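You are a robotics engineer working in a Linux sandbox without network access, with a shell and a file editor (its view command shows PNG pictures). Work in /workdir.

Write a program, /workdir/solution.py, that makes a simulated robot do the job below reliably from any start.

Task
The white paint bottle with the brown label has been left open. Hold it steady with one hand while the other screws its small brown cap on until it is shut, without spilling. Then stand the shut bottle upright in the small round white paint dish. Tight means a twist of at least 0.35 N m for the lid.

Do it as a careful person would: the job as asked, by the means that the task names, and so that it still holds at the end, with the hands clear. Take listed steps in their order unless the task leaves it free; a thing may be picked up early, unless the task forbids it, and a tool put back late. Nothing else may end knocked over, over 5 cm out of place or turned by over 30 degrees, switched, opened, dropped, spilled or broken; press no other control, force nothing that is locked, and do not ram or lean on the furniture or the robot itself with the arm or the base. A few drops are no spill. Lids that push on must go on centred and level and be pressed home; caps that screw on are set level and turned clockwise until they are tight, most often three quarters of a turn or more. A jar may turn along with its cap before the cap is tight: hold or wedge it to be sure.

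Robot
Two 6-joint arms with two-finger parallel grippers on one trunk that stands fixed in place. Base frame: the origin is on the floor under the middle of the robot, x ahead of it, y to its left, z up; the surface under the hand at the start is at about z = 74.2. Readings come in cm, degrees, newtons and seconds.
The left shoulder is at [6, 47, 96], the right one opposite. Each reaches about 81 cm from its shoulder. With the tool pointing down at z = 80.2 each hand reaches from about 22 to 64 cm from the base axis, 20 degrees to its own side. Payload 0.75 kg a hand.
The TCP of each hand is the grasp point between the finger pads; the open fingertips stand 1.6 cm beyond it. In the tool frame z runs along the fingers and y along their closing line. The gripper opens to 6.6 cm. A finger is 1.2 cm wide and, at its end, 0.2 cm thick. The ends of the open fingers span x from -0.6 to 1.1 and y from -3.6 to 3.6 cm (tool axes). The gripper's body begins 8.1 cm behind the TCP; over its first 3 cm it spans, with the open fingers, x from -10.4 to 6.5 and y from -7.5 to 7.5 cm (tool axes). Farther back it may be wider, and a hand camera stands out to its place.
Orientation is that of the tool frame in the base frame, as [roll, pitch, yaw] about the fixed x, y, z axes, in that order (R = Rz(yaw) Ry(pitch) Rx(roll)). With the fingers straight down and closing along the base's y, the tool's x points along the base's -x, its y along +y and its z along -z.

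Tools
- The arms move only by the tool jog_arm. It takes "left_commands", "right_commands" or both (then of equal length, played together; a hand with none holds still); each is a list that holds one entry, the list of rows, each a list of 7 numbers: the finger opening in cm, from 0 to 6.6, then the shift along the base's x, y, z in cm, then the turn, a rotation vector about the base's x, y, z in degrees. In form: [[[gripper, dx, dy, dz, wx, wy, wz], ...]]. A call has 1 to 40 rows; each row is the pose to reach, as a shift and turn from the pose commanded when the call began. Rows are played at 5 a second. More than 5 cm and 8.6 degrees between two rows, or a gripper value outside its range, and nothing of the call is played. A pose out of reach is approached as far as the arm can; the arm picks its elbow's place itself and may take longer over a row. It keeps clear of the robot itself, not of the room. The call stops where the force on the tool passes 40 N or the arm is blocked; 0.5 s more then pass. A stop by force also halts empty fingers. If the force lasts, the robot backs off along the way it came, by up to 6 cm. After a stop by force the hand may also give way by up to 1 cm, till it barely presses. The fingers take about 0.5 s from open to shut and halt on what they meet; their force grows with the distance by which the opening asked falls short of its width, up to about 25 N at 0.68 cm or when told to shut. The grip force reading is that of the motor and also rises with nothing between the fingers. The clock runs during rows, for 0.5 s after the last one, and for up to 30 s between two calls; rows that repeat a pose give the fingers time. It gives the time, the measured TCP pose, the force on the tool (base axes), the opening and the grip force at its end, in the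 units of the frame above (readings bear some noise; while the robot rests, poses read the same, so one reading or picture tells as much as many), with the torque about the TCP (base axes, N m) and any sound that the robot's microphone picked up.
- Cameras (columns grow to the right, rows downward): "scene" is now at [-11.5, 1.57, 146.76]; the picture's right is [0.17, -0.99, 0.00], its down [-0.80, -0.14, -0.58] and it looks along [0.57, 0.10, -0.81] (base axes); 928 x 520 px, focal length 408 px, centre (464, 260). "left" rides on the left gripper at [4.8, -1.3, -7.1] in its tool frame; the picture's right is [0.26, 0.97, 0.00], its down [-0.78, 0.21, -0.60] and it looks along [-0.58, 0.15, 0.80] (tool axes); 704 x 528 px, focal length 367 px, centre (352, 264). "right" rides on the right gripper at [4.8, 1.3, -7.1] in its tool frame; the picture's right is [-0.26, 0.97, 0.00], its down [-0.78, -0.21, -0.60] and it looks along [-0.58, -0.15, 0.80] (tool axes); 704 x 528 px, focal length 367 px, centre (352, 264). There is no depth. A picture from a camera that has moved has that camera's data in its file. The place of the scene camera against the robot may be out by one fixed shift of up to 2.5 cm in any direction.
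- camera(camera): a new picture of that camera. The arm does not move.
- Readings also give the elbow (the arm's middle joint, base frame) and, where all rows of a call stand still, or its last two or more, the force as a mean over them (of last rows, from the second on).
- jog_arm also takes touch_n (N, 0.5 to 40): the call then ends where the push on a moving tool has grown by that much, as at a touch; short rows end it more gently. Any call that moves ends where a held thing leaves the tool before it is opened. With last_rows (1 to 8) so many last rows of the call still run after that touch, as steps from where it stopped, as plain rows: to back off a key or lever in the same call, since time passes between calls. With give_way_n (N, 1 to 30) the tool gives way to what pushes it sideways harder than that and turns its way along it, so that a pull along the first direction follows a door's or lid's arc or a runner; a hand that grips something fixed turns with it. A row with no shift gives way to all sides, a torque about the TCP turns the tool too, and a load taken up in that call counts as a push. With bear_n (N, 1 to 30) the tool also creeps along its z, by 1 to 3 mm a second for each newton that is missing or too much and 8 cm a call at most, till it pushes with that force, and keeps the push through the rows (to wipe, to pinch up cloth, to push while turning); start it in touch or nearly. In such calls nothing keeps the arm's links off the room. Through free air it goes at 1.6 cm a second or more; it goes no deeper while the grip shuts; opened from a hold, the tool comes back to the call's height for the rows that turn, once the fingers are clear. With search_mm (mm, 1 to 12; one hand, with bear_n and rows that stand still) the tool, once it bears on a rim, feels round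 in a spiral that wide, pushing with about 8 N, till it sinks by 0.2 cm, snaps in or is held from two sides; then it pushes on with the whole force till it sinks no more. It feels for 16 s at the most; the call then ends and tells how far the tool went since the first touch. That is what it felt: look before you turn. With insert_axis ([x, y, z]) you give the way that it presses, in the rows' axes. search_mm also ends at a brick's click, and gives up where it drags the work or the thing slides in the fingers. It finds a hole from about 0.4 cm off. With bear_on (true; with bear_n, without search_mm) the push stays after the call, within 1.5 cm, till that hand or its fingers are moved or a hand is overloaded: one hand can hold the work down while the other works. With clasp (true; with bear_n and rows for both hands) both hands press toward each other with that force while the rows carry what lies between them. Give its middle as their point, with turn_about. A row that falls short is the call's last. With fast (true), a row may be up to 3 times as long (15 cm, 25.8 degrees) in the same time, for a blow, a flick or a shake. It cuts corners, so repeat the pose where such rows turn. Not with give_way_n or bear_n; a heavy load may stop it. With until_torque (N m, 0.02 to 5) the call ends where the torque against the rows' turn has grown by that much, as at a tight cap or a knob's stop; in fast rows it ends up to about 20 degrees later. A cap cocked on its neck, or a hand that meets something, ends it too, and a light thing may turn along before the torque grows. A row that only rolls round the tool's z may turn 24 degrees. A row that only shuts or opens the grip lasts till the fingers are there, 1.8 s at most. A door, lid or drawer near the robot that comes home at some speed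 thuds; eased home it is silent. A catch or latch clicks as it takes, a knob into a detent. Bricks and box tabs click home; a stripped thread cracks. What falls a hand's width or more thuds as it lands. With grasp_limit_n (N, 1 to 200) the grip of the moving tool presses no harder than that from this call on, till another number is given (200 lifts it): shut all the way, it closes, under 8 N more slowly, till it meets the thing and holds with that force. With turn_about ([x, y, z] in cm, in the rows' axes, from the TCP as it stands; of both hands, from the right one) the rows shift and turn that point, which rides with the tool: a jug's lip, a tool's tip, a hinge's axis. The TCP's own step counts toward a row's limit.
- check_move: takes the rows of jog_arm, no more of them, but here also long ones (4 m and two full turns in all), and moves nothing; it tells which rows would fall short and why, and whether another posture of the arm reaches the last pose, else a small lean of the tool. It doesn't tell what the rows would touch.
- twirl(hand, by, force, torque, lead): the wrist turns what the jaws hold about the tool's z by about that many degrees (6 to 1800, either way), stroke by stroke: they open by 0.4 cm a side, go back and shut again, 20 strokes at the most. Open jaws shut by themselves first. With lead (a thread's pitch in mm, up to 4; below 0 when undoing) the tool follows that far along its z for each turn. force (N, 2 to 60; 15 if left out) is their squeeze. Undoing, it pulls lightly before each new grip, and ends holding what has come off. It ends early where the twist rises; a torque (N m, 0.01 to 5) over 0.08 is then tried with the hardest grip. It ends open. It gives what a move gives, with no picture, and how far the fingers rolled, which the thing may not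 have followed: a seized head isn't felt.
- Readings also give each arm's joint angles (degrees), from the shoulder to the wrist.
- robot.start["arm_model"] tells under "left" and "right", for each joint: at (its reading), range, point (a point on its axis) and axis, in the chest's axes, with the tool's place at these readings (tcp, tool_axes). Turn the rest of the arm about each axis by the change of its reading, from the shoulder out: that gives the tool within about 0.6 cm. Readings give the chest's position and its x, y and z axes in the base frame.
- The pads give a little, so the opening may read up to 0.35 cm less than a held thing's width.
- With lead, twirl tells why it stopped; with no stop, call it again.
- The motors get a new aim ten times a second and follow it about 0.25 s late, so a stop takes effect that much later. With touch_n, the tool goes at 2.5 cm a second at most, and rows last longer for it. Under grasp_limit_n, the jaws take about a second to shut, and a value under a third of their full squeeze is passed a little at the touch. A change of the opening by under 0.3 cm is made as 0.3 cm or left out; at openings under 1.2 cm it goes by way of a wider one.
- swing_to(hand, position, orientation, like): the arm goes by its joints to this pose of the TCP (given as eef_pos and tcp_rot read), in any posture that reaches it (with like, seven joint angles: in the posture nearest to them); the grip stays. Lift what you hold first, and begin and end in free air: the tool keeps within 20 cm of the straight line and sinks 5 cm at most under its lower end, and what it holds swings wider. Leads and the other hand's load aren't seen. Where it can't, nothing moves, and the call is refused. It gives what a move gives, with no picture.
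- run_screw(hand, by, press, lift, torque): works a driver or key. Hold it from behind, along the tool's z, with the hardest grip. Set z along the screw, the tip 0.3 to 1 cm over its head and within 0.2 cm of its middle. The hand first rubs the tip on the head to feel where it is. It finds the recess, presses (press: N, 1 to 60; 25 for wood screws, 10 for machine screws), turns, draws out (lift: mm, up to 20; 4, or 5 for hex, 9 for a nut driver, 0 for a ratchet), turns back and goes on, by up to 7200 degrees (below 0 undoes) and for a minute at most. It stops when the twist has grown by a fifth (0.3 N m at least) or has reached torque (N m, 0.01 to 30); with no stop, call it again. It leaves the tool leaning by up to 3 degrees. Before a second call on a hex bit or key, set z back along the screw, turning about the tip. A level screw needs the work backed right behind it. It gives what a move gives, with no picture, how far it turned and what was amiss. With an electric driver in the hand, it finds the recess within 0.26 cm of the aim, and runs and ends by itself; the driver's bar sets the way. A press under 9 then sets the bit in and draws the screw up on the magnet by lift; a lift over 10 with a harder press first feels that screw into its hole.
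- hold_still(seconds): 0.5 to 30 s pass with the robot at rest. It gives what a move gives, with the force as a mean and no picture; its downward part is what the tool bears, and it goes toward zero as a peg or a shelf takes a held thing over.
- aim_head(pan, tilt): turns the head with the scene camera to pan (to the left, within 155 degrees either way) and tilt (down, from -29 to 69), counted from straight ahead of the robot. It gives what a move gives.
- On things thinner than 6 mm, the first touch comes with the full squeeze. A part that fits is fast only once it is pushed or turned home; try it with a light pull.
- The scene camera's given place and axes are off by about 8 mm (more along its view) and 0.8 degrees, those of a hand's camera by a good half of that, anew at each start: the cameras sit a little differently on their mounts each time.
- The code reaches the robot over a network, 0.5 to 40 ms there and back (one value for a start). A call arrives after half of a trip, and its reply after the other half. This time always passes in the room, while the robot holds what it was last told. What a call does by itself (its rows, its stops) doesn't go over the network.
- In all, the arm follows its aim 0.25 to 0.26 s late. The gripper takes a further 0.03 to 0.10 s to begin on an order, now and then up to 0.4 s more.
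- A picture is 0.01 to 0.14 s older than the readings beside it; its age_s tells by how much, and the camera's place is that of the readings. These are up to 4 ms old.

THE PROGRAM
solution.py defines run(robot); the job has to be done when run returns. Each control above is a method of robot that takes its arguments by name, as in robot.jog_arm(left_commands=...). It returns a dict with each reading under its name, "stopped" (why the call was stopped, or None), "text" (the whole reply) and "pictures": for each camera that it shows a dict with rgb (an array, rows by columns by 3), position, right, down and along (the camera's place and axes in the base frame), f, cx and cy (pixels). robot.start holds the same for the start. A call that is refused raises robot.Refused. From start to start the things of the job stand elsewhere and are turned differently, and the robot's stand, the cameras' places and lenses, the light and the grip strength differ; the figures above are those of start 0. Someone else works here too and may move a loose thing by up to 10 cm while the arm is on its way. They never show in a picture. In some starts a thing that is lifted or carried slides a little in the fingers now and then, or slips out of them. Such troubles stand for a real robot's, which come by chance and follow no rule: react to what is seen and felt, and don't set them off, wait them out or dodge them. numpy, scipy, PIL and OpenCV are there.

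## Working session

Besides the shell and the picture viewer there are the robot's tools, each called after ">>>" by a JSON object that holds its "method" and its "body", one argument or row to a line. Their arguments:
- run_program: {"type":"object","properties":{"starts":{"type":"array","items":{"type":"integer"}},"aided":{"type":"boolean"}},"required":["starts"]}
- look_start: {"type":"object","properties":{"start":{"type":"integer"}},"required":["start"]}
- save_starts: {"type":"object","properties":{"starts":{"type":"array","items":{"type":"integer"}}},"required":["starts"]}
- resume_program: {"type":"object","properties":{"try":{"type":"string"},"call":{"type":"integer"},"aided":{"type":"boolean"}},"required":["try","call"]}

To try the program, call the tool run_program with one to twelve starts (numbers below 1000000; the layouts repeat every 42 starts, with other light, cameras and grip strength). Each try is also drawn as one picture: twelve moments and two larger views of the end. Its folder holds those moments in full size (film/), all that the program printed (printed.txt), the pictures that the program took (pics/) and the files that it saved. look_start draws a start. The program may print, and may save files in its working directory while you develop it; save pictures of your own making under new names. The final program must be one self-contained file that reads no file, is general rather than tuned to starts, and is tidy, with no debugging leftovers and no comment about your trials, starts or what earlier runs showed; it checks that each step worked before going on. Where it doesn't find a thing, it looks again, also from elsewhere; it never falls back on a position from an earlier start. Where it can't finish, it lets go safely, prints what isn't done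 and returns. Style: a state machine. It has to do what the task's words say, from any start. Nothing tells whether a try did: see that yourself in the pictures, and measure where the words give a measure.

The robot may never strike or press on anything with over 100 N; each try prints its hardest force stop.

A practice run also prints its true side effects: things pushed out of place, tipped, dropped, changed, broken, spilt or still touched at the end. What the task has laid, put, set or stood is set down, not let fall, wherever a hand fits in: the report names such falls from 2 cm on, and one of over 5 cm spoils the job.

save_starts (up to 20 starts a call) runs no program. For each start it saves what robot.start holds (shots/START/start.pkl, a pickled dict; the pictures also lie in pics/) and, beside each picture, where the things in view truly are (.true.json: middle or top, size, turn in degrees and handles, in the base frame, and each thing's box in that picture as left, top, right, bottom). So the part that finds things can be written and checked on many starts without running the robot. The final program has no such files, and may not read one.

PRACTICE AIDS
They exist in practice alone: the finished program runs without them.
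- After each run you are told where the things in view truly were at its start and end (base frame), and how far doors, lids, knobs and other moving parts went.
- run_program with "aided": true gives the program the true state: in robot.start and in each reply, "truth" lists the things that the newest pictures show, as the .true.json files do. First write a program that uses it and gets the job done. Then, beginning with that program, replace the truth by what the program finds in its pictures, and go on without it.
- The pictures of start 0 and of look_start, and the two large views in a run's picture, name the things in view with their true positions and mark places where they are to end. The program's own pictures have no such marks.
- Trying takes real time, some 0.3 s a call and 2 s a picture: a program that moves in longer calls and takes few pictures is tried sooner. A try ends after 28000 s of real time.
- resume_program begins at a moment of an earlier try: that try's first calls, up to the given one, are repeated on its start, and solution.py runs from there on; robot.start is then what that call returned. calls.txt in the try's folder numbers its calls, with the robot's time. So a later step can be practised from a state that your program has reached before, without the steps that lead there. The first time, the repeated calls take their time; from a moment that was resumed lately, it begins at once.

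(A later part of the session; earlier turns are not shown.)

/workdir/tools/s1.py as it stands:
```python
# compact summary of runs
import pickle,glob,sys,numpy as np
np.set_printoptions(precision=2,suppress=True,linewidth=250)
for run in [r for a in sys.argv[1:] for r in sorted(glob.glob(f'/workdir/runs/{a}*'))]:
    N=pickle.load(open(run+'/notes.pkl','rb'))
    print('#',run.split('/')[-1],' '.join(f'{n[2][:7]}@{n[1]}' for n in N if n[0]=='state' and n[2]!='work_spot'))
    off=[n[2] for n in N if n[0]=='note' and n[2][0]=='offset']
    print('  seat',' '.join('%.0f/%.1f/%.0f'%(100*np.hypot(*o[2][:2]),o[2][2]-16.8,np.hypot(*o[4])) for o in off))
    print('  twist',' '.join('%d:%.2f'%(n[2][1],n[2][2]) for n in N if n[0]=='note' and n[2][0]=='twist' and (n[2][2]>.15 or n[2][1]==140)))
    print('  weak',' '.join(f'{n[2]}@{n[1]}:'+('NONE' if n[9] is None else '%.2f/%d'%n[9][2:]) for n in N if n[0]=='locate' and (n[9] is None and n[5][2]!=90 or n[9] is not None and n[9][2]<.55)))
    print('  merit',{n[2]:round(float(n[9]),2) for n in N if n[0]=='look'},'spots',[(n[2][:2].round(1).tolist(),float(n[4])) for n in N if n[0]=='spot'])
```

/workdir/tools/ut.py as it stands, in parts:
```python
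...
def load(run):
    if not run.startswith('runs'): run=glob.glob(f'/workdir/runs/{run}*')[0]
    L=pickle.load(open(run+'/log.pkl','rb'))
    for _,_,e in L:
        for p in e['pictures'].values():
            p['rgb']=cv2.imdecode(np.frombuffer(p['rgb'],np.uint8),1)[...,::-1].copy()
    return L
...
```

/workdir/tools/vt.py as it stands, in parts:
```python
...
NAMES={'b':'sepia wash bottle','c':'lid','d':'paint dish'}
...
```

```bash
cd /workdir/tools && python3 s1.py 030; cat n1.py
```

```text
# 030_start13 survey@0 bring_b@12 fetch_c@30 set_cap@40 hold_bo@73 screw_c@83 stand_i@116 check@154
  seat 140/2.3/0 9/1.0/1 3/0.4/0 3/-0.4/1 9/-0.9/2
  twist 140:0.13 120:0.55 126:0.67
  weak cap@9:NONE bottle@19:0.49/25
  merit {'left': 0.96, 'right': 0.97} spots [([33.5, -1.0], 1.0)]
# 030_start23 survey@0 bring_b@9 fetch_c@29 set_cap@39 hold_bo@95 screw_c@105 stand_i@140 let_go@161 survey@163 stand_i@178 let_go@203 survey@209 stand_i@224 let_go@235 survey@238 stand_i@253 let_go@270
  seat 152/2.4/3 13/1.0/1 6/0.4/1 8/0.4/0 5/0.4/0 8/-0.4/1 10/-0.9/2
  twist 140:0.11 40:0.19 120:0.56 126:0.72
  weak dish@172:NONE dish@174:NONE dish@177:0.51/46 dish@180:NONE dish@202:NONE dish@218:NONE dish@220:NONE dish@223:0.50/45 dish@226:NONE dish@247:NONE dish@249:NONE dish@252:0.48/43 dish@255:NONE dish@269:NONE
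  merit {'left': 0.98, 'right': 0.98} spots [([32.0, -14.0], 3.3)]
# 030_start31 survey@0 bring_b@12 fetch_c@30 set_cap@40 hold_bo@69 screw_c@80 stand_i@113 check@144
  seat 77/2.6/2 8/1.1/0 6/0.5/0 6/-0.3/1 15/-0.9/0
  twist 140:0.06 120:0.53 126:0.71
  weak cap@9:NONE cap@11:0.41/33
  merit {'left': 0.94, 'right': 0.94} spots [([37.0, -4.0], 1.0)]
# 030_start34 survey@0 bring_b@12 fetch_c@29 set_cap@52 let_go@115 survey@130 bring_b@139 fetch_c@139 set_cap@156 hold_bo@242 screw_c@252 stand_i@284 check@307
  seat 210/2.1/1 31/0.9/1 4/0.3/0 20/0.0/0 41/0.6/1 11/0.5/3 4/0.0/1 219/2.0/4 8/0.8/0 4/0.2/2 33/0.4/3 9/0.5/0 15/0.3/1 20/0.5/0 7/0.4/0 4/-0.3/0 10/-0.9/1
  twist 140:0.02 120:0.49 126:0.69
  weak cap@9:NONE bottle@19:0.48/22 neck@114:NONE
  merit {'left': 0.94, 'right': 0.89} spots [([32.5, -8.5], 3.3), ([33.3, -8.7], 1.0)]
# 030_start35 survey@0 bring_b@9 fetch_c@25 set_cap@35 hold_bo@70 screw_c@80 stand_i@122 let_go@138 survey@143 stand_i@152 check@177
  seat 132/1.4/3 7/0.6/1 7/0.4/1 4/-0.3/0 6/-1.1/1
  twist 140:0.06 120:0.48 126:0.65
  weak dish@152:0.49/34 dish@154:NONE dish@165:NONE
  merit {'left': 0.94, 'right': 0.95} spots [([38.0, -6.0], 1.0)]
# 030_start36 survey@0 bring_b@9 fetch_c@29 set_cap@40 hold_bo@77 screw_c@87 stand_i@119 check@146
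  seat 99/2.5/1 8/0.9/0 2/0.5/1 11/-0.3/1 12/-0.9/0
  twist 140:0.04 120:0.47 126:0.63
  weak 
  merit {'left': 0.95, 'right': 0.93} spots [([32.0, -11.5], 3.3)]
# 030_start4 survey@0 bring_b@9 fetch_c@29 set_cap@39 hold_bo@72 screw_c@82 stand_i@120 check@149
  seat 92/2.7/0 3/1.1/1 3/0.4/1 12/-0.7/0 9/-0.9/1
  twist 140:0.05 120:0.46 126:0.66
  weak 
  merit {'left': 0.97, 'right': 0.98} spots [([39.0, -5.5], 1.0)]
# 030_start8 survey@0 bring_b@9 fetch_c@28 set_cap@38 hold_bo@66 screw_c@76 stand_i@116 check@141
  seat 65/1.6/0 2/0.4/1 3/-0.4/0 13/-0.8/1
  twist 140:0.08 140:0.63
  weak 
  merit {'left': 0.97, 'right': 0.91} spots [([39.0, -5.5], 1.0)]
from vt import *
np.set_printoptions(precision=2,suppress=True,linewidth=200)
run=glob.glob(f'/workdir/runs/{sys.argv[1]}*')[0]
N=pickle.load(open(run+'/notes.pkl','rb'))
lo=int(sys.argv[2]) if len(sys.argv)>2 else 0; hi=int(sys.argv[3]) if len(sys.argv)>3 else 9999
KINDS=sys.argv[4].split(',') if len(sys.argv)>4 else ['spot','look','locate','follow']
for n in N:
    if not lo<=n[1]<=hi: continue
    if n[0]=='state': print('==',n[1:])
    elif n[0]=='note': print(n[1],'NOTE',*[np.round(x,2) if not isinstance(x,str) else x for x in n[2]])
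    elif n[0] not in KINDS: continue
    elif n[0]=='spot': print('spot',n[1:])
    elif n[0]=='look': print(n[1],'look',n[2],'level' if n[3] else '','skew',n[4],'mount',n[5],n[6],np.round(n[9:],2))
    elif n[0]=='locate':
        f=n[9]
        if f is None: print(n[1],'  locate',n[2],'NONE near',n[5],n[6],'truth',n[10])
        else: print(n[1],'  locate',n[2],f[0],'tilt',turn_of(f[1])[:2],'share %.2f n %d'%(f[2],f[3]),'err',None if n[10] is None else f[0]-n[10])
    elif n[0]=='follow':
        print(n[1],'follow',n[2],len(n[4]),'dq',n[4][-1]-n[3],'err',n[5]-n[4][-1],'dp',n[9])
```

View /workdir/runs/030_start34/film.png

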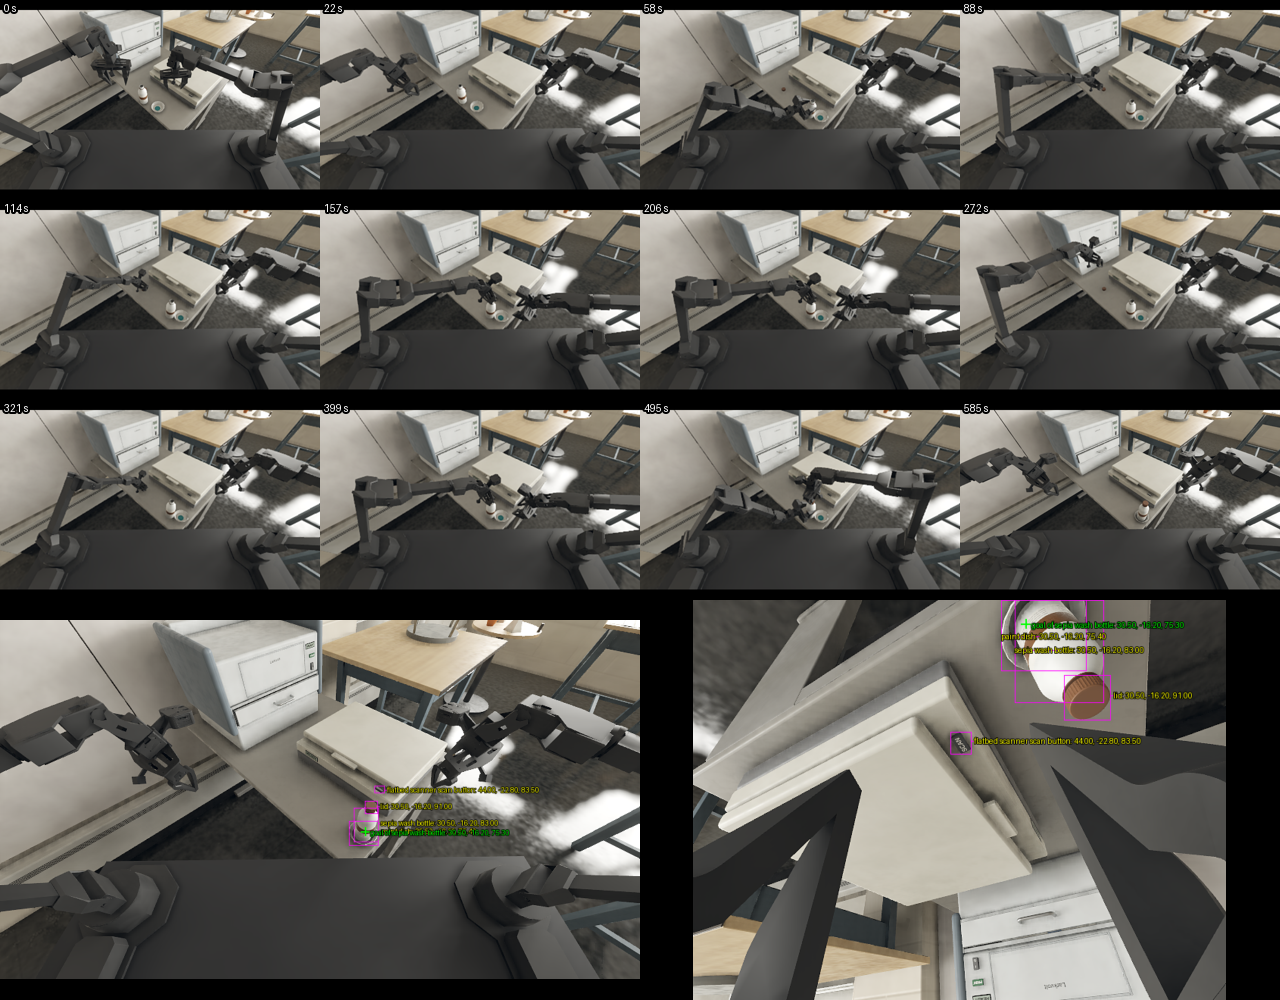

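View /workdir/runs/030_start23/film.png

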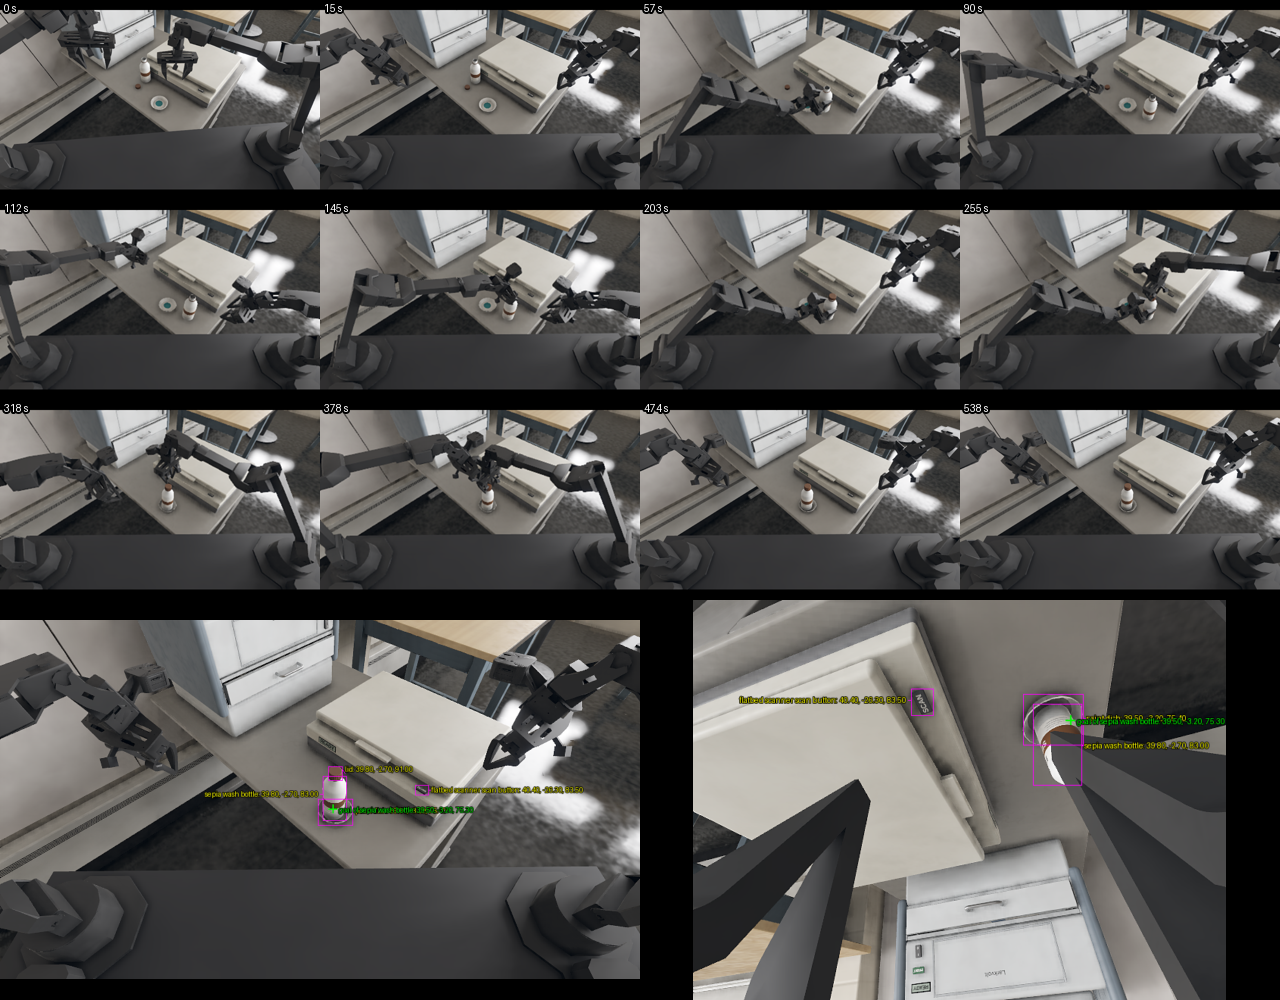

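```bash
cd /workdir/tools && python3 n1.py 030_start34 0 60 spot,locate; cat > tr.py <<'E'
from vt import *
np.set_printoptions(precision=1,suppress=True,linewidth=200)
L=load(sys.argv[1]); lo,hi=int(sys.argv[2]),int(sys.argv[3])
for i in range(lo,min(hi+1,len(L))):
    n,kw,e=L[i]; t={x['name']:x for x in e.get('truth') or []}
    s=' '.join(f"{k}{np.array(t[m]['centre'])}" for k,m in NAMES.items() if m in t)
    side=[k[0] for k in kw if k.endswith('commands')] or [kw.get('camera','')]
    print(i,n[:3],*side,'t%.0f'%e['clock'],'L',np.array(e['left_eef_pos']),e['left_finger_gap'],'R',np.array(e['right_eef_pos']),e['right_finger_gap'],s,(e.get('stopped') or '')[:50])
E
python3 tr.py 030_start34 8 32
```

```text
== (0, 'survey', 0.0)
4   locate bottle [44.47 13.71 75.92] tilt [-0. -0.] share 0.67 n 43 err [-1.33  1.31  1.72]
7   locate bottle [46.03 12.69 74.52] tilt [-0. -0.] share 0.83 n 53 err [0.23 0.29 0.32]
9   locate bottle [43.29 13.51 77.34] tilt [-0. -0.] share 0.69 n 44 err [-2.51  1.11  3.14]
9   locate cap NONE near [46.08 12.8  90.  ] 2 truth [58.  12.7 74.2]
9   locate dish [36.33  0.85 78.05] tilt [-0. -0.] share 1.00 n 90 err [-2.87 -0.45  3.8 ]
9   locate cap NONE near [48.   0.  74.2] 36 truth [58.  12.7 74.2]
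11   locate cap [58.56 12.88 73.75] tilt [0. 0.] share 0.78 n 62 err [ 0.56  0.18 -0.45]
== (12, 'bring_bottle', 22.0)
== (12, 'work_spot', 22.0)
spot (12, array([32.5, -8.5, 74.2]), array([46.08, 12.8 , 74.2 ]), np.float64(3.3))
15   locate bottle [46.07 12.59 74.4 ] tilt [-0. -0.] share 0.81 n 52 err [0.27 0.19 0.2 ]
17   locate bottle [45.9  12.63 74.31] tilt [-0. -0.] share 0.77 n 57 err [0.1  0.23 0.11]
19   locate bottle [45.64 12.66 74.14] tilt [-0.  0.] share 0.48 n 22 err [-0.16  0.26 -0.06]
== (29, 'fetch_cap', 70.3)
33   locate cap [58.44 12.95 73.85] tilt [0. 0.] share 0.78 n 62 err [ 0.44  0.25 -0.35]
35   locate cap [58.06 13.11 74.22] tilt [0. 0.] share 0.70 n 56 err [0.06 0.41 0.02]
44   locate cap [58.02 13.12 74.3 ] tilt [0. 0.] share 0.64 n 51 err [0.02 0.42 0.1 ]
== (52, 'set_cap', 118.9)
57   locate bottle [32.11 -7.97 74.74] tilt [ 0. -0.] share 0.91 n 73 err [-0.39  0.23  0.54]
60   locate neck [32.66 -7.85 74.42] tilt [-0. -0.] share 0.67 n 43 err [0.16 0.35 0.22]
8 jog l t14 L [ 28.   30.6 106.3] 6.6 R [ 28.  -30.4 105.5] 6.6 b[45.8 12.4 82.6] d[39.2  1.3 75.4] Traceback (most recent call last):
  File "/workdir/tools/tr.py", line 8, in <module>
    print(i,n[:3],*side,'t%.0f'%e['clock'],'L',np.array(e['left_eef_pos']),e['left_finger_gap'],'R',np.array(e['right_eef_pos']),e['right_finger_gap'],s,(e.get('stopped') or '')[:50])
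                                ~^^^^^^^^^
KeyError: 'clock'
```

```bash
cd /workdir/tools && cat > tr.py <<'E'
from vt import *
np.set_printoptions(precision=1,suppress=True,linewidth=200)
L=load(sys.argv[1]); lo,hi=int(sys.argv[2]),int(sys.argv[3])
for i in range(lo,min(hi+1,len(L))):
    n,kw,e=L[i]; t={x['name']:x for x in e.get('truth') or []}
    s=' '.join(f"{k}{np.array(t[m]['centre'])}" for k,m in NAMES.items() if m in t)
    if 'clock' not in e: print(i,'cam',kw['camera'],s); continue
    side=[k[0] for k in kw if k.endswith('commands')] or ['']
    a='left' if side[0]=='l' else 'right'
    print(i,n[:3],*side,'t%.0f'%e['clock'],np.array(e[a+'_eef_pos']),e[a+'_finger_gap'],'F',np.array(e[a+'_force']),s,(e.get('stopped') or '')[:50])
E
python3 tr.py 030_start34 17 45
```

```text
17 cam left b[45.8 12.4 82.6] c[58.  12.7 75. ] d[39.2  1.3 75.4]
18 jog l t36 [41.9 14.9 85.6] 6.6 F [-1.8  0.9 -0.7] b[45.8 12.4 82.6] c[58.  12.7 75. ] d[39.2  1.3 75.4] 
19 cam left b[45.8 12.4 82.6] d[39.2  1.3 75.4]
20 jog l t40 [45.3 11.3 83.9] 6.6 F [-1.1 -0.8  2.9] b[45.8 12.4 82.6] d[39.2  1.3 75.4] 
21 jog l t44 [45.4 11.3 83.9] 5.62 F [-0.8  1.3  2.9] b[45.7 12.3 82.6] d[39.2  1.3 75.4] 
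22 jog l t47 [45.2 11.6 85.8] 5.62 F [  3.   -3.7 -10.7] b[45.5 12.5 84.5] d[39.2  1.3 75.4] 
23 jog l t49 [45.4 11.4 87.1] 5.64 F [ 0.6 -2.9 -7.2] b[45.7 12.3 82.7] d[39.2  1.3 75.4] 
24 jog l t58 [31.9 -9.3 87.1] 5.64 F [-4.8 13.8  6.3] b[32.6 -8.3 82.7] d[ 30.6 -15.6  75.4] 
25 jog l t59 [31.9 -9.3 87.1] 5.64 F [-2.7  6.  -2.5] b[32.5 -8.3 82.7] d[ 30.6 -15.6  75.4] 
26 jog l t63 [ 32.4 -10.   87.1] 5.64 F [-1.   2.8 13.2] b[32.9 -8.9 82.8] d[ 30.6 -15.9  75.4] 
27 jog l t64 [ 32.4 -10.   87.1] 6.14 F [ 1.9 -2.8 -1.6] b[32.5 -8.2 82.6] d[ 30.6 -15.9  75.4] 
28 jog l t69 [30.4 -6.1 88.3] 6.6 F [ 2.2 -4.4 -3.7] b[32.5 -8.2 82.6] d[ 30.6 -15.9  75.4] 
29 jog l t70 [30.4 -6.1 88.3] 6.6 F [ 1.2 -3.2 -4. ] b[32.5 -8.2 82.6] d[ 30.6 -15.9  75.4] 
30 jog l t74 [ 30.4  -5.9 101.1] 6.6 F [ 1.  -2.7 -2.4] b[32.5 -8.2 82.6] d[ 30.6 -15.9  75.4] 
31 jog l t81 [ 41.6  23.6 100.8] 6.6 F [ 2.  -2.4 -4.7] b[32.5 -8.2 82.6] d[ 30.6 -15.9  75.4] 
32 jog l t83 [ 41.9  23.4 100.6] 6.6 F [ 6.3 -2.9 -2.9] b[32.5 -8.2 82.6] d[ 30.6 -15.9  75.4] 
33 cam left b[32.5 -8.2 82.6] c[58.  12.7 75. ] d[ 30.6 -15.9  75.4]
34 jog l t88 [53.7 15.2 83.1] 6.6 F [12.3 -7.9 -5.3] b[32.5 -8.2 82.6] c[58.  12.7 75. ] d[ 30.6 -15.9  75.4] 
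35 cam left b[32.5 -8.2 82.6] c[58.  12.7 75. ] d[ 30.6 -15.9  75.4]
36 jog l t90 [56.3 13.4 78.3] 6.6 F [12.4 -7.5 -5.7] b[32.5 -8.2 82.6] c[58.  12.7 75. ] d[ 30.6 -15.9  75.4] 
37 jog l t92 [56.7 13.1 79.8] 6.6 F [ 8.  -6.1  1.8] b[32.5 -8.2 82.6] c[58.  12.7 75. ] d[ 30.6 -15.9  75.4] 
38 jog l t94 [56.5 13.3 78.4] 6.6 F [11.8 -8.9 -3.1] b[32.5 -8.2 82.6] c[58.  12.7 75. ] d[ 30.6 -15.9  75.4] 
39 jog l t95 [56.8 13.2 79.5] 6.6 F [ 8.3 -5.1  1. ] b[32.5 -8.2 82.6] c[58.  12.7 75. ] d[ 30.6 -15.9  75.4] 
40 jog l t97 [56.6 13.3 78.5] 6.6 F [11.5 -9.1 -3.4] b[32.5 -8.2 82.6] c[58.  12.7 75. ] d[ 30.6 -15.9  75.4] 
41 jog l t99 [56.9 13.1 79.3] 6.6 F [ 8.7 -4.9 -0.2] b[32.5 -8.2 82.6] c[58.  12.7 75. ] d[ 30.6 -15.9  75.4] 
42 jog l t100 [56.7 13.1 78.8] 6.6 F [10.9 -8.1 -1.2] b[32.5 -8.2 82.6] c[58.  12.7 75. ] d[ 30.6 -15.9  75.4] 
43 jog l t102 [56.1 13.6 78.3] 6.6 F [-7.7  5.3 -1. ] b[32.5 -8.2 82.6] c[58.  12.7 75. ] d[ 30.6 -15.9  75.4] 
44 cam left b[32.5 -8.2 82.6] c[58.  12.7 75. ] d[ 30.6 -15.9  75.4]
45 jog l t105 [58.6 11.8 77.1] 6.6 F [11.4 -7.  -0.5] b[32.5 -8.2 82.6] c[58.  12.7 75. ] d[ 30.6 -15.9  75.4] 
```

```bash
cd /workdir/tools && python3 - <<'E'
from vt import *
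L=load('030_start34')
for i in (23,26,27,28):
    print(i,np.round(L[i][1]['left_commands'][0][-1],2),len(L[i][1]['left_commands'][0])); print(L[i][2]['text'][:900]); print()
E
python3 n1.py 030_start34 20 45 follow
```

```text
23 [ 0.    0.05 -0.06  0.58 -0.43 -0.47 -0.01] 8
clock: 49.3
left_eef_pos: [45.41, 11.39, 87.13]
left_tcp_rot: [-176.4, 84.1, 141.6]
left_force: [0.6, -2.9, -7.2]
left_torque: [-0.26, -0.24, 0.06]
left_finger_gap: 5.64
left_grip_force: 28.9
left_joint angles: [42.2, 35.3, 0.0, 123.1, 0.2, -62.5, 0.2]
left_elbow: [22.4, 32.1, 117.1]
right_eef_pos: [27.99, -30.52, 105.69]
right_tcp_rot: [179.9, 13.9, -143.4]
right_force: [3.2, 2.2, -0.1]
right_torque: [0.01, 0.02, -0.02]
right_finger_gap: 6.6
right_grip_force: 0.0
right_joint angles: [36.8, -25.0, 0.0, 116.2, 0.0, 75.0, 0.2]
right_elbow: [0.2, -51.39, 125.69]
left joints allow a turn about the tool's z of: [170.0, -170.0]
chest position: [-0.01, 0.01, 96.0]
chest axes: [[1.0, 0.0, 0.0], [0.0, 1.0, 0.0], [0.0, 0.0, 1.0]]
head pan, tilt: [0.0, 51.9]

26 [ 0.    0.07  0.03 -3.64 -0.16  0.08  0.07] 17
clock: 62.7
left_eef_pos: [32.36, -9.99, 87.12]
left_tcp_rot: [174.4, 88.3, 109.0]
left_force: [-1.0, 2.8, 13.2]
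left_torque: [-0.01, -0.04, -0.03]
left_finger_gap: 5.64
left_grip_force: 28.7
left_joint angles: [65.1, 46.3, 0.0, 99.1, -0.4, -53.7, 0.0]
left_elbow: [16.9, 23.6, 112.4]
right_eef_pos: [27.98, -30.53, 105.73]
right_tcp_rot: [179.9, 14.0, -143.4]
right_force: [0.8, 2.3, -0.3]
right_torque: [0.0, 0.01, -0.03]
right_finger_gap: 6.6
right_grip_force: 0.0
right_joint angles: [36.8, -25.1, 0.0, 116.2, 0.0, 75.0, 0.2]
right_elbow: [0.12, -51.42, 125.72]
left joints allow a turn about the tool's z of: [90.0, -170.0]
chest position: [-0.02, 0.02, 96.0]
chest axes: [[1.0, 0.0, 0.0002], [0.0, 1.0, -0.0001], [-0.0002, 0.0001, 1.0]]
head pan, tilt: [0.0, 51.9]

27 [6.6 0.  0.  0.  0.  0.  0. ] 5
clock: 64.4
left_eef_pos: [32.35, -9.99, 87.12]
left_tcp_rot: [175.3, 88.3, 109.9]
left_force: [1.9, -2.8, -1.6]
left_mean force: [1.21, -2.88, -1.8]
left_torque: [-0.07, -0.05, 0.03]
left_finger_gap: 6.14
left_grip_force: 0.0
left_joint angles: [65.1, 46.3, 0.0, 99.1, -0.4, -53.7, 0.0]
left_elbow: [16.9, 23.6, 112.4]
left hand out of reach, approached as far as the arm can: row 1 (row 1: the arm can't take that pose from this posture; short by 0.0 cm and 4.0 degrees)
right_eef_pos: [27.97, -30.53, 105.74]
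right_tcp_rot: [179.9, 14.0, -143.4]
right_force: [1.4, 2.1, 0.3]
right_mean force: [1.68, 1.28, 0.18]
right_torque: [0.0, 0.0, -0.04]
right_finger_gap: 6.6
right_grip_force: 0.0
right_joint angles: [36.8, -25.2, 0.0, 116.2, 0.0, 75.0, 0.2]
right_elbow: [0.12, -51.42, 125.72]
left joints allow a turn about the tool's z of: [170.0, -170.0]
chest position: [-0.01, 0.01, 96.0]
chest axes:

28 [ 6.6  -1.62  3.46  4.59 -3.7  -1.76 -0.02] 21
clock: 69.2
left_eef_pos: [30.42, -6.06, 88.28]
left_tcp_rot: [2.8, 88.0, -62.5]
left_force: [2.2, -4.4, -3.7]
left_torque: [0.07, 0.09, 0.02]
left_finger_gap: 6.6
left_grip_force: 0.0
left_joint angles: [65.3, 42.3, 0.0, 110.2, 0.1, -64.5, -0.2]
left_elbow: [16.3, 24.69, 114.2]
right_eef_pos: [27.97, -30.53, 105.75]
right_tcp_rot: [179.9, 14.0, -143.4]
right_force: [1.0, 1.3, 0.3]
right_torque: [-0.03, 0.02, -0.01]
right_finger_gap: 6.6
right_grip_force: 0.1
right_joint angles: [36.8, -25.2, 0.0, 116.2, 0.0, 75.0, 0.2]
right_elbow: [0.12, -51.42, 125.72]
left joints allow a turn about the tool's z of: [100.0, -170.0]
chest position: [-0.01, 0.01, 96.0]
chest axes: [[1.0, 0.0, 0.0], [0.0, 1.0, 0.0], [0.0, 0.0, 1.0]]
head pan, tilt: [0.0, 51.9]

20 follow left 12 dq [  0.27   5.8  -11.56  -0.31   5.77   0.18] err [ 0.11  0.12 -0.06  0.21  0.01  0.02] dp [-0.02 -0.03 -0.08]
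22 follow left 10 dq [-0.08 -6.24  1.87 -0.19  4.39 -0.05] err [-0.05  1.45 -0.   -0.01  0.19 -0.04] dp [-0.15  0.2  -1.4 ]
23 follow left 5 dq [ 0.05 -1.45  0.    0.01 -0.19  0.04] err [ 0.02  0.14 -0.01  0.2  -0.08  0.06] dp [ 0.02  0.04 -0.09]
25 follow left 38 dq [ 23.2    8.06 -21.73  -0.21  13.62  -0.33] err [-0.08 -0.17  0.34  0.12  0.35 -0.38] dp [ 0.05  0.18 -0.16]
26 follow left 14 dq [-0.01  5.73 -1.92 -0.11 -4.33  0.46] err [-0.21 -2.59 -0.67 -0.39 -0.84  0.05] dp [ 0.45 -0.68  3.54]
28 follow left 18 dq [ 0.21 -6.28 12.01  0.39 -5.73 -0.11] err [ 0.01  2.27 -0.94  0.08 -5.06 -0.1 ] dp [ 0.06 -0.1   0.01]
== (29, 'fetch_cap', 70.3)
30 follow left 10 dq [ -0.11 -18.64   1.88  -0.11  16.77  -0.26] err [-0.15  0.97  0.16 -0.58 -5.27  0.05] dp [-0.06  0.09  0.73]
31 follow left 33 dq [-31.6  -27.9   -1.89   0.38  95.71  -0.7 ] err [-0.24 -2.72  3.52  0.74 -4.96 -1.09] dp [-0.28  0.2   0.55]
32 follow left 3 dq [ 0.24  2.73 -3.49 -0.74  4.92  1.09] err [-0.23 -1.83  2.73  0.53 -4.52 -0.8 ] dp [-0.01  0.07  0.34]
34 follow left 17 dq [  0.42  39.15 -22.19  -0.5  -15.38   0.76] err [ 0.08  0.09  2.06 -0.2  -5.34  0.25] dp [ 0.2  -0.22 -0.33]
36 follow left 5 dq [ -0.    10.54 -10.93   0.2    3.6   -0.27] err [ 0.01  0.09  1.43  0.31 -4.68 -0.32] dp [ 0.36 -0.29 -0.06]
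37 follow left 2 dq [-0.01 -0.09 -1.43 -0.31  4.68  0.32] err [-0.   -1.15  1.14  0.58 -4.67 -0.66] dp [ 0.8  -0.6   1.43]
38 follow left 3 dq [ 0.    1.15 -1.14 -0.58  4.67  0.66] err [-0.    0.29  0.75  0.19 -4.28 -0.25] dp [ 0.57 -0.4   0.07]
39 follow left 2 dq [ 0.   -0.29 -0.75 -0.19  4.28  0.25] err [-0.01 -0.73  0.67 -0.6  -4.17  0.57] dp [ 0.88 -0.51  1.18]
40 follow left 3 dq [ 0.01  0.73 -0.67  0.6   4.17 -0.57] err [-0.04  0.24  0.63 -0.03 -4.2  -0.05] dp [ 0.65 -0.38  0.18]
41 follow left 2 dq [ 0.04 -0.24 -0.63  0.03  4.2   0.05] err [-0.01 -0.35  0.24 -0.22 -3.9   0.34] dp [ 0.92 -0.58  0.99]
42 follow left 3 dq [ 0.01  0.35 -0.24  0.22  3.9  -0.34] err [ 0.06  0.16 -0.15 -0.1  -3.08 -0.03] dp [ 0.74 -0.56  0.52]
43 follow left 2 dq [-0.06 -0.16  0.15  0.1   3.08  0.03] err [-0.05 -0.12  1.28  0.6  -3.18 -0.63] dp [ 0.15 -0.11 -0.04]
45 follow left 8 dq [ 0.06  6.27 -9.41 -0.61  5.16  0.61] err [ 0.02 -0.19 -0.    0.42 -2.95 -0.6 ] dp [ 0.72 -0.57  0.78]
```

```bash
cd /workdir/tools && python3 - <<'E'
import pickle,glob,numpy as np
np.set_printoptions(precision=1,suppress=True,linewidth=200)
for run in sorted(glob.glob('/workdir/runs/02[01]*')+glob.glob('/workdir/runs/030*')):
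    L=pickle.load(open(run+'/log.pkl','rb'))
    for i,(n,kw,e) in enumerate(L):
        for line in e.get('text','').split('\n'):
            if 'out of reach' in line or 'short' in line: print(run[14:],i,n,line[:230])
E
```

```text
020_start19 113 jog_arm right hand out of reach, approached as far as the arm can: row 1 (row 1: the arm can't take that pose from this posture; short by 0.0 cm and 3.0 degrees)
021_start11 110 jog_arm right hand out of reach, approached as far as the arm can: row 1 (row 1: the arm can't take that pose from this posture; short by 0.0 cm and 3.0 degrees)
030_start34 27 jog_arm left hand out of reach, approached as far as the arm can: row 1 (row 1: the arm can't take that pose from this posture; short by 0.0 cm and 4.0 degrees)
```

```bash
cd /workdir/tools && python3 tr.py 030_start23 140 205 | cut -c1-170; python3 n1.py 030_start23 140 205 locate
```

```text
140 jog l t272 [33.4 -8.8 86.1] 6.58 F [ 0.3  0.7 -3.9] b[ 33.1 -13.9  82.6] c[ 33.1 -13.9  90.6] d[39.5 -3.2 75.4] 
141 jog l t275 [32.6 -8.8 99.9] 6.61 F [ -0.3   2.1 -10.1] b[ 33.1 -13.9  82.6] c[ 33.1 -13.9  90.6] d[39.5 -3.2 75.4] 
142 jog l t282 [ 24.4  17.6 104.8] 6.58 F [-1.4  3.4 -0.9] b[ 33.1 -13.9  82.6] c[ 33.1 -13.9  90.6] d[39.5 -3.2 75.4] 
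143 cam left b[ 33.1 -13.9  82.6] c[ 33.1 -13.9  90.6] d[39.5 -3.2 75.4]
144 jog r t285 [ 33.4 -14.   93.9] 6.61 F [-3.4 -5.2 -3.5] b[ 33.1 -13.9  82.6] c[ 33.1 -13.9  90.6] d[39.5 -3.2 75.4] 
145 cam right b[ 33.1 -13.9  82.6] c[ 33.1 -13.9  90.6] d[39.5 -3.2 75.4]
146 jog r t288 [ 33.4 -13.9  91. ] 6.61 F [-1.7 -4.8 -2.3] b[ 33.1 -13.9  82.6] c[ 33.1 -13.9  90.6] d[39.5 -3.2 75.4] 
147 cam right b[ 33.1 -13.9  82.6] c[ 33.1 -13.9  90.6] d[39.5 -3.2 75.4]
148 jog r t291 [ 33.4 -13.9  91. ] 3.18 F [-2.  -3.8 -0.4] b[ 33.1 -13.9  82.6] c[ 33.1 -13.9  90.6] d[39.5 -3.2 75.4] 
149 cam left b[ 33.1 -13.9  82.6] c[ 33.1 -13.9  90.6] d[39.5 -3.2 75.4]
150 jog r t294 [ 33.4 -13.9  91.3] 3.18 F [ 3.4  3.9 -5.9] b[ 33.1 -14.   82.9] c[ 33.  -14.   90.8] d[39.5 -3.2 75.4] 
151 jog r t296 [ 33.5 -13.9  91.9] 3.18 F [ 3.7  2.5 -4. ] b[ 33.3 -13.8  83.5] c[ 33.2 -13.9  91.5] d[39.5 -3.2 75.4] 
152 jog r t298 [ 34.3 -11.9  92. ] 3.18 F [-6.  -7.4 -5.5] b[ 34.  -11.9  83.6] c[ 34.  -11.9  91.6] d[39.5 -3.2 75.4] 
153 jog r t300 [ 34.4 -11.8  94.2] 3.18 F [10.3 13.6  0.7] b[ 34.1 -11.8  85.8] c[ 34.  -11.8  93.7] d[39.5 -3.2 75.4] 
154 jog r t305 [38.4 -2.5 94.2] 3.18 F [11.1 16.1  3.5] b[38.3 -2.6 85.8] c[38.3 -2.6 93.8] d[39.5 -3.2 75.4] 
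155 cam left b[38.3 -2.6 85.8] c[38.3 -2.6 93.8] d[39.5 -3.2 75.4]
156 jog r t307 [39.5 -2.8 94.1] 3.18 F [ 1.3  1.4 -2.7] b[39.3 -3.  85.7] c[39.3 -2.9 93.6] d[39.5 -3.2 75.4] 
157 cam left b[39.3 -3.  85.7] c[39.3 -2.9 93.6] d[39.5 -3.2 75.4]
158 jog r t311 [39.5 -2.8 91.4] 3.18 F [ 1.1  0.1 -0.4] b[39.4 -2.9 83. ] c[39.4 -2.9 91. ] d[39.5 -3.2 75.4] 
159 jog r t313 [39.5 -2.8 91.4] 4.2 F [ 0.6  0.1 -1.2] b[39.4 -3.  83. ] c[39.4 -3.  91. ] d[39.5 -3.2 75.4] 
160 jog r t318 [39.5 -2.8 97. ] 4.2 F [-12.  -18.1  -8.1] b[39.4 -3.  83. ] c[39.4 -3.  91. ] d[39.5 -3.2 75.4] 
161 jog r t321 [39.5 -2.8 97.1] 6.61 F [-6.4 -9.6 -5.9] b[39.4 -3.  83. ] c[39.4 -3.  91. ] d[39.5 -3.2 75.4] 
162 jog r t322 [39.5 -2.8 97.2] 6.61 F [-5.6 -9.2 -4.9] b[39.4 -3.  83. ] c[39.4 -3.  91. ] d[39.5 -3.2 75.4] 
163 jog l t325 [ 27.8  30.2 106.6] 6.58 F [-0.1  2.  -4.9] b[39.4 -3.  83. ] c[39.4 -3.  91. ] d[39.5 -3.2 75.4] 
164 swi  t327 [ 28.5 -30.9 105.8] 6.61 F [9.5 8.8 7.9] b[39.4 -3.  83. ] c[39.4 -3.  91. ] d[39.5 -3.2 75.4] 
165 swi  t328 [ 28.5 -30.9 105.8] 6.61 F [ 9.4 10.6  7.5] b[39.4 -3.  83. ] c[39.4 -3.  91. ] d[39.5 -3.2 75.4] 
166 aim  t329 [ 28.5 -30.9 105.8] 6.61 F [8.4 7.6 6.4] b[39.4 -3.  83. ] c[39.4 -3.  91. ] d[39.5 -3.2 75.4] 
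167 cam scene b[39.4 -3.  83. ] c[39.4 -3.  91. ] d[39.5 -3.2 75.4]
168 jog l t332 [ 27.   14.3 100.6] 6.58 F [ 3.3 -4.4 -0.6] b[39.4 -3.  83. ] c[39.4 -3.  91. ] d[39.5 -3.2 75.4] 
169 jog l t334 [ 26.9  14.4 100.9] 6.58 F [ 0.2 -1.4  1.4] b[39.4 -3.  83. ] c[39.4 -3.  91. ] d[39.5 -3.2 75.4] 
170 cam left b[39.4 -3.  83. ] c[39.4 -3.  91. ] d[39.5 -3.2 75.4]
171 jog l t337 [ 27.7  30.2 106.5] 6.58 F [0.4 1.1 1.2] b[39.4 -3.  83. ] c[39.4 -3.  91. ] d[39.5 -3.2 75.4] 
172 cam scene b[39.4 -3.  83. ] c[39.4 -3.  91. ] d[39.5 -3.2 75.4]
173 jog l t340 [ 34.2  25.7 105.6] 6.58 F [ 3.6 -1.3  1.5] b[39.4 -3.  83. ] c[39.4 -3.  91. ] d[39.5 -3.2 75.4] 
174 cam left b[39.4 -3.  83. ] c[39.4 -3.  91. ] d[39.5 -3.2 75.4]
175 jog l t343 [ 27.8  30.1 106.3] 6.58 F [ 3.7 -2.5  1.8] b[39.4 -3.  83. ] c[39.4 -3.  91. ] d[39.5 -3.2 75.4] 
176 jog l t346 [ 27.1  16.2 105.5] 6.58 F [ 1.3 -3.7  1.5] b[39.4 -3.  83. ] c[39.4 -3.  91. ] d[39.5 -3.2 75.4] 
177 cam left b[39.4 -3.  83. ] c[39.4 -3.  91. ] d[39.5 -3.2 75.4]
178 jog l t349 [ 27.6  30.2 106.1] 6.58 F [ 0.6 -0.3 -1.7] b[39.4 -3.  83. ] c[39.4 -3.  91. ] d[39.5 -3.2 75.4] 
179 jog l t353 [ 35.1   4.2 103.8] 6.58 F [ 0.4  1.7 -0.5] b[39.4 -3.  83. ] c[39.4 -3.  91. ] d[39.5 -3.2 75.4] 
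180 cam left b[39.4 -3.  83. ] c[39.4 -3.  91. ] d[39.5 -3.2 75.4]
181 jog r t358 [ 37.5  -4.6 100.6] 6.61 F [0.2 0.4 0.8] b[39.4 -3.  83. ] c[39.4 -3.  91. ] d[39.5 -3.2 75.4] 
182 cam right b[39.4 -3.  83. ] c[39.4 -3.  91. ] d[39.5 -3.2 75.4]
183 jog r t362 [39.6 -2.8 94.2] 6.61 F [ 7.8 10.2  3.1] b[39.4 -3.  83. ] c[39.4 -3.  91. ] d[39.5 -3.2 75.4] 
184 cam right b[39.4 -3.  83. ] c[39.4 -3.  91. ] d[39.5 -3.2 75.4]
185 jog r t365 [39.4 -2.8 91.9] 6.61 F [2.8 4.4 2.8] b[39.4 -3.  83. ] c[39.4 -3.  91. ] d[39.5 -3.2 75.4] 
186 jog r t367 [39.5 -2.9 91.6] 6.61 F [-4.9 -5.4 -1.4] b[39.4 -3.  83. ] c[39.4 -3.  91. ] d[39.5 -3.2 75.4] 
187 jog r t368 [39.5 -2.9 91.3] 6.61 F [-6.8 -8.2 -3.1] b[39.4 -3.  83. ] c[39.4 -3.  91. ] d[39.5 -3.2 75.4] 
188 jog r t369 [39.5 -2.8 91.4] 6.61 F [ 9.7 13.2  4.3] b[39.4 -3.  83. ] c[39.4 -3.  91. ] d[39.5 -3.2 75.4] 
189 jog r t371 [39.5 -2.9 91. ] 6.61 F [-2.3 -3.5 -3. ] b[39.4 -3.  83. ] c[39.4 -3.  91. ] d[39.5 -3.2 75.4] 
190 jog r t372 [39.4 -2.9 90.9] 6.61 F [-5.4 -7.7 -5. ] b[39.4 -3.  83. ] c[39.4 -3.  91. ] d[39.5 -3.2 75.4] 
191 jog r t374 [39.5 -2.9 90.8] 6.61 F [15.  19.9  2.4] b[39.4 -3.  83. ] c[39.4 -3.  91. ] d[39.5 -3.2 75.4] 
192 jog r t375 [39.5 -2.9 91.5] 6.61 F [-4.6 -5.6 -2.6] b[39.4 -3.  83. ] c[39.4 -3.  91. ] d[39.5 -3.2 75.4] 
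193 jog r t376 [39.5 -2.9 91.5] 6.61 F [6.7 8.9 2.3] b[39.4 -3.  83. ] c[39.4 -3.  91. ] d[39.5 -3.2 75.4] 
194 cam right b[39.4 -3.  83. ] c[39.4 -3.  91. ] d[39.5 -3.2 75.4]
195 jog r t378 [39.4 -2.9 91.3] 6.61 F [-2.8 -3.6 -1.7] b[39.4 -3.  83. ] c[39.4 -3.  91. ] d[39.5 -3.2 75.4] 
196 jog r t379 [39.5 -2.9 91.4] 6.61 F [-11.7 -17.2  -6.4] b[39.4 -3.  83. ] c[39.4 -3.  91. ] d[39.5 -3.2 75.4] 
197 jog r t381 [39.5 -2.9 91.4] 6.61 F [-4.  -5.7 -2.3] b[39.4 -3.  83. ] c[39.4 -3.  91. ] d[39.5 -3.2 75.4] 
198 jog r t382 [39.4 -2.9 91.4] 6.61 F [ 0.1 -1.1 -1.2] b[39.4 -3.  83. ] c[39.4 -3.  91. ] d[39.5 -3.2 75.4] 
199 jog r t383 [39.4 -2.8 91.4] 6.61 F [-12.4 -16.   -6.4] b[39.4 -3.  83. ] c[39.4 -3.  91. ] d[39.5 -3.2 75.4] 
200 jog r t385 [39.5 -2.9 91.4] 6.61 F [-2.3 -3.  -2. ] b[39.4 -3.  83. ] c[39.4 -3.  91. ] d[39.5 -3.2 75.4] 
201 jog r t388 [39.5 -2.9 91.5] 3.22 F [ 0.4 -0.1 -0.4] b[39.4 -3.  83. ] c[39.4 -3.  91. ] d[39.5 -3.2 75.4] 
202 cam left b[39.4 -3.  83. ] c[39.4 -3.  91. ] d[39.5 -3.2 75.4]
203 jog r t391 [39.5 -3.3 93. ] 3.22 F [12.3 17.   3. ] b[39.2 -3.5 83.8] c[39.4 -3.4 91.8] d[39.5 -3.2 75.4] stopped in row 9 (right hand): the force on the to
204 jog r t394 [39.7 -3.  92.2] 3.22 F [ 5.9  8.8 -4.5] b[39.6 -2.9 83.1] c[39.6 -3.1 91. ] d[39.5 -3.2 75.4] 
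205 jog r t395 [39.7 -3.  92.3] 4.23 F [ 5.8  7.2 -0.9] b[39.6 -2.6 83. ] c[39.6 -2.6 91. ] d[39.5 -3.2 75.4] 
== (140, 'stand_in_dish', 271.7)
143   locate dish [38.71 -2.65 75.39] tilt [-0. -0.] share 0.98 n 88 err [-0.79  0.55  1.14]
145   locate cap [ 33.33 -13.94  90.02] tilt [-0. -0.] share 0.76 n 61 err [ 0.23 -0.04  0.22]
147   locate cap [ 33.34 -13.96  90.08] tilt [ 0. -0.] share 0.72 n 58 err [ 0.24 -0.06  0.28]
149   locate dish [38.65 -2.65 75.38] tilt [-0. -0.] share 1.00 n 90 err [-0.85  0.55  1.13]
155   locate bottle [37.83 -2.78 77.96] tilt [-0. -0.] share 0.64 n 41 err [-0.47 -0.18  0.56]
155   locate dish [38.57 -2.55 75.49] tilt [-0.  0.] share 1.00 n 60 err [-0.93  0.65  1.24]
157   locate bottle [38.81 -3.   77.9 ] tilt [-0.  0.] share 0.64 n 41 err [-0.49 -0.    0.6 ]
157   locate dish [38.56 -2.53 75.52] tilt [-0.  0.] share 1.00 n 64 err [-0.94  0.67  1.27]
== (161, 'let_go', 320.6)
== (163, 'survey', 324.8)
167   locate bottle [36.04 -3.62 76.73] tilt [-0. -0.] share 0.77 n 49 err [-3.36 -0.62  2.13]
170   locate bottle [38.79 -2.99 75.09] tilt [-0. -0.] share 0.62 n 40 err [-0.61  0.01  0.49]
172   locate bottle [36.06 -3.66 76.67] tilt [-0. -0.] share 0.75 n 48 err [-3.34 -0.66  2.07]
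172   locate cap [34.4  -2.66 94.54] tilt [-0. -0.] share 0.80 n 64 err [-5.    0.34  4.34]
172   locate dish NONE near [48.   0.  74.2] 36 truth [39.5  -3.2  74.25]
174   locate dish NONE near [55.  10.  74.2] 15 truth [39.5  -3.2  74.25]
177   locate dish [ 48.6  -16.84  72.82] tilt [0. 0.] share 0.51 n 46 err [  9.1  -13.64  -1.43]
== (178, 'stand_in_dish', 349.3)
180   locate dish NONE near [ 48.6  -16.84  74.2 ] 12 truth [39.5  -3.2  74.25]
182   locate cap [39.71 -2.96 90.35] tilt [-0. -0.] share 0.78 n 62 err [0.31 0.04 0.15]
184   locate cap [39.71 -2.95 90.45] tilt [-0. -0.] share 0.76 n 61 err [0.31 0.05 0.25]
194   locate cap [39.65 -2.97 90.52] tilt [ 0. -0.] share 0.71 n 57 err [0.25 0.03 0.32]
202   locate dish NONE near [ 48.6  -16.84  74.2 ] 12 truth [39.5  -3.2  74.25]
== (203, 'let_go', 390.8)
```

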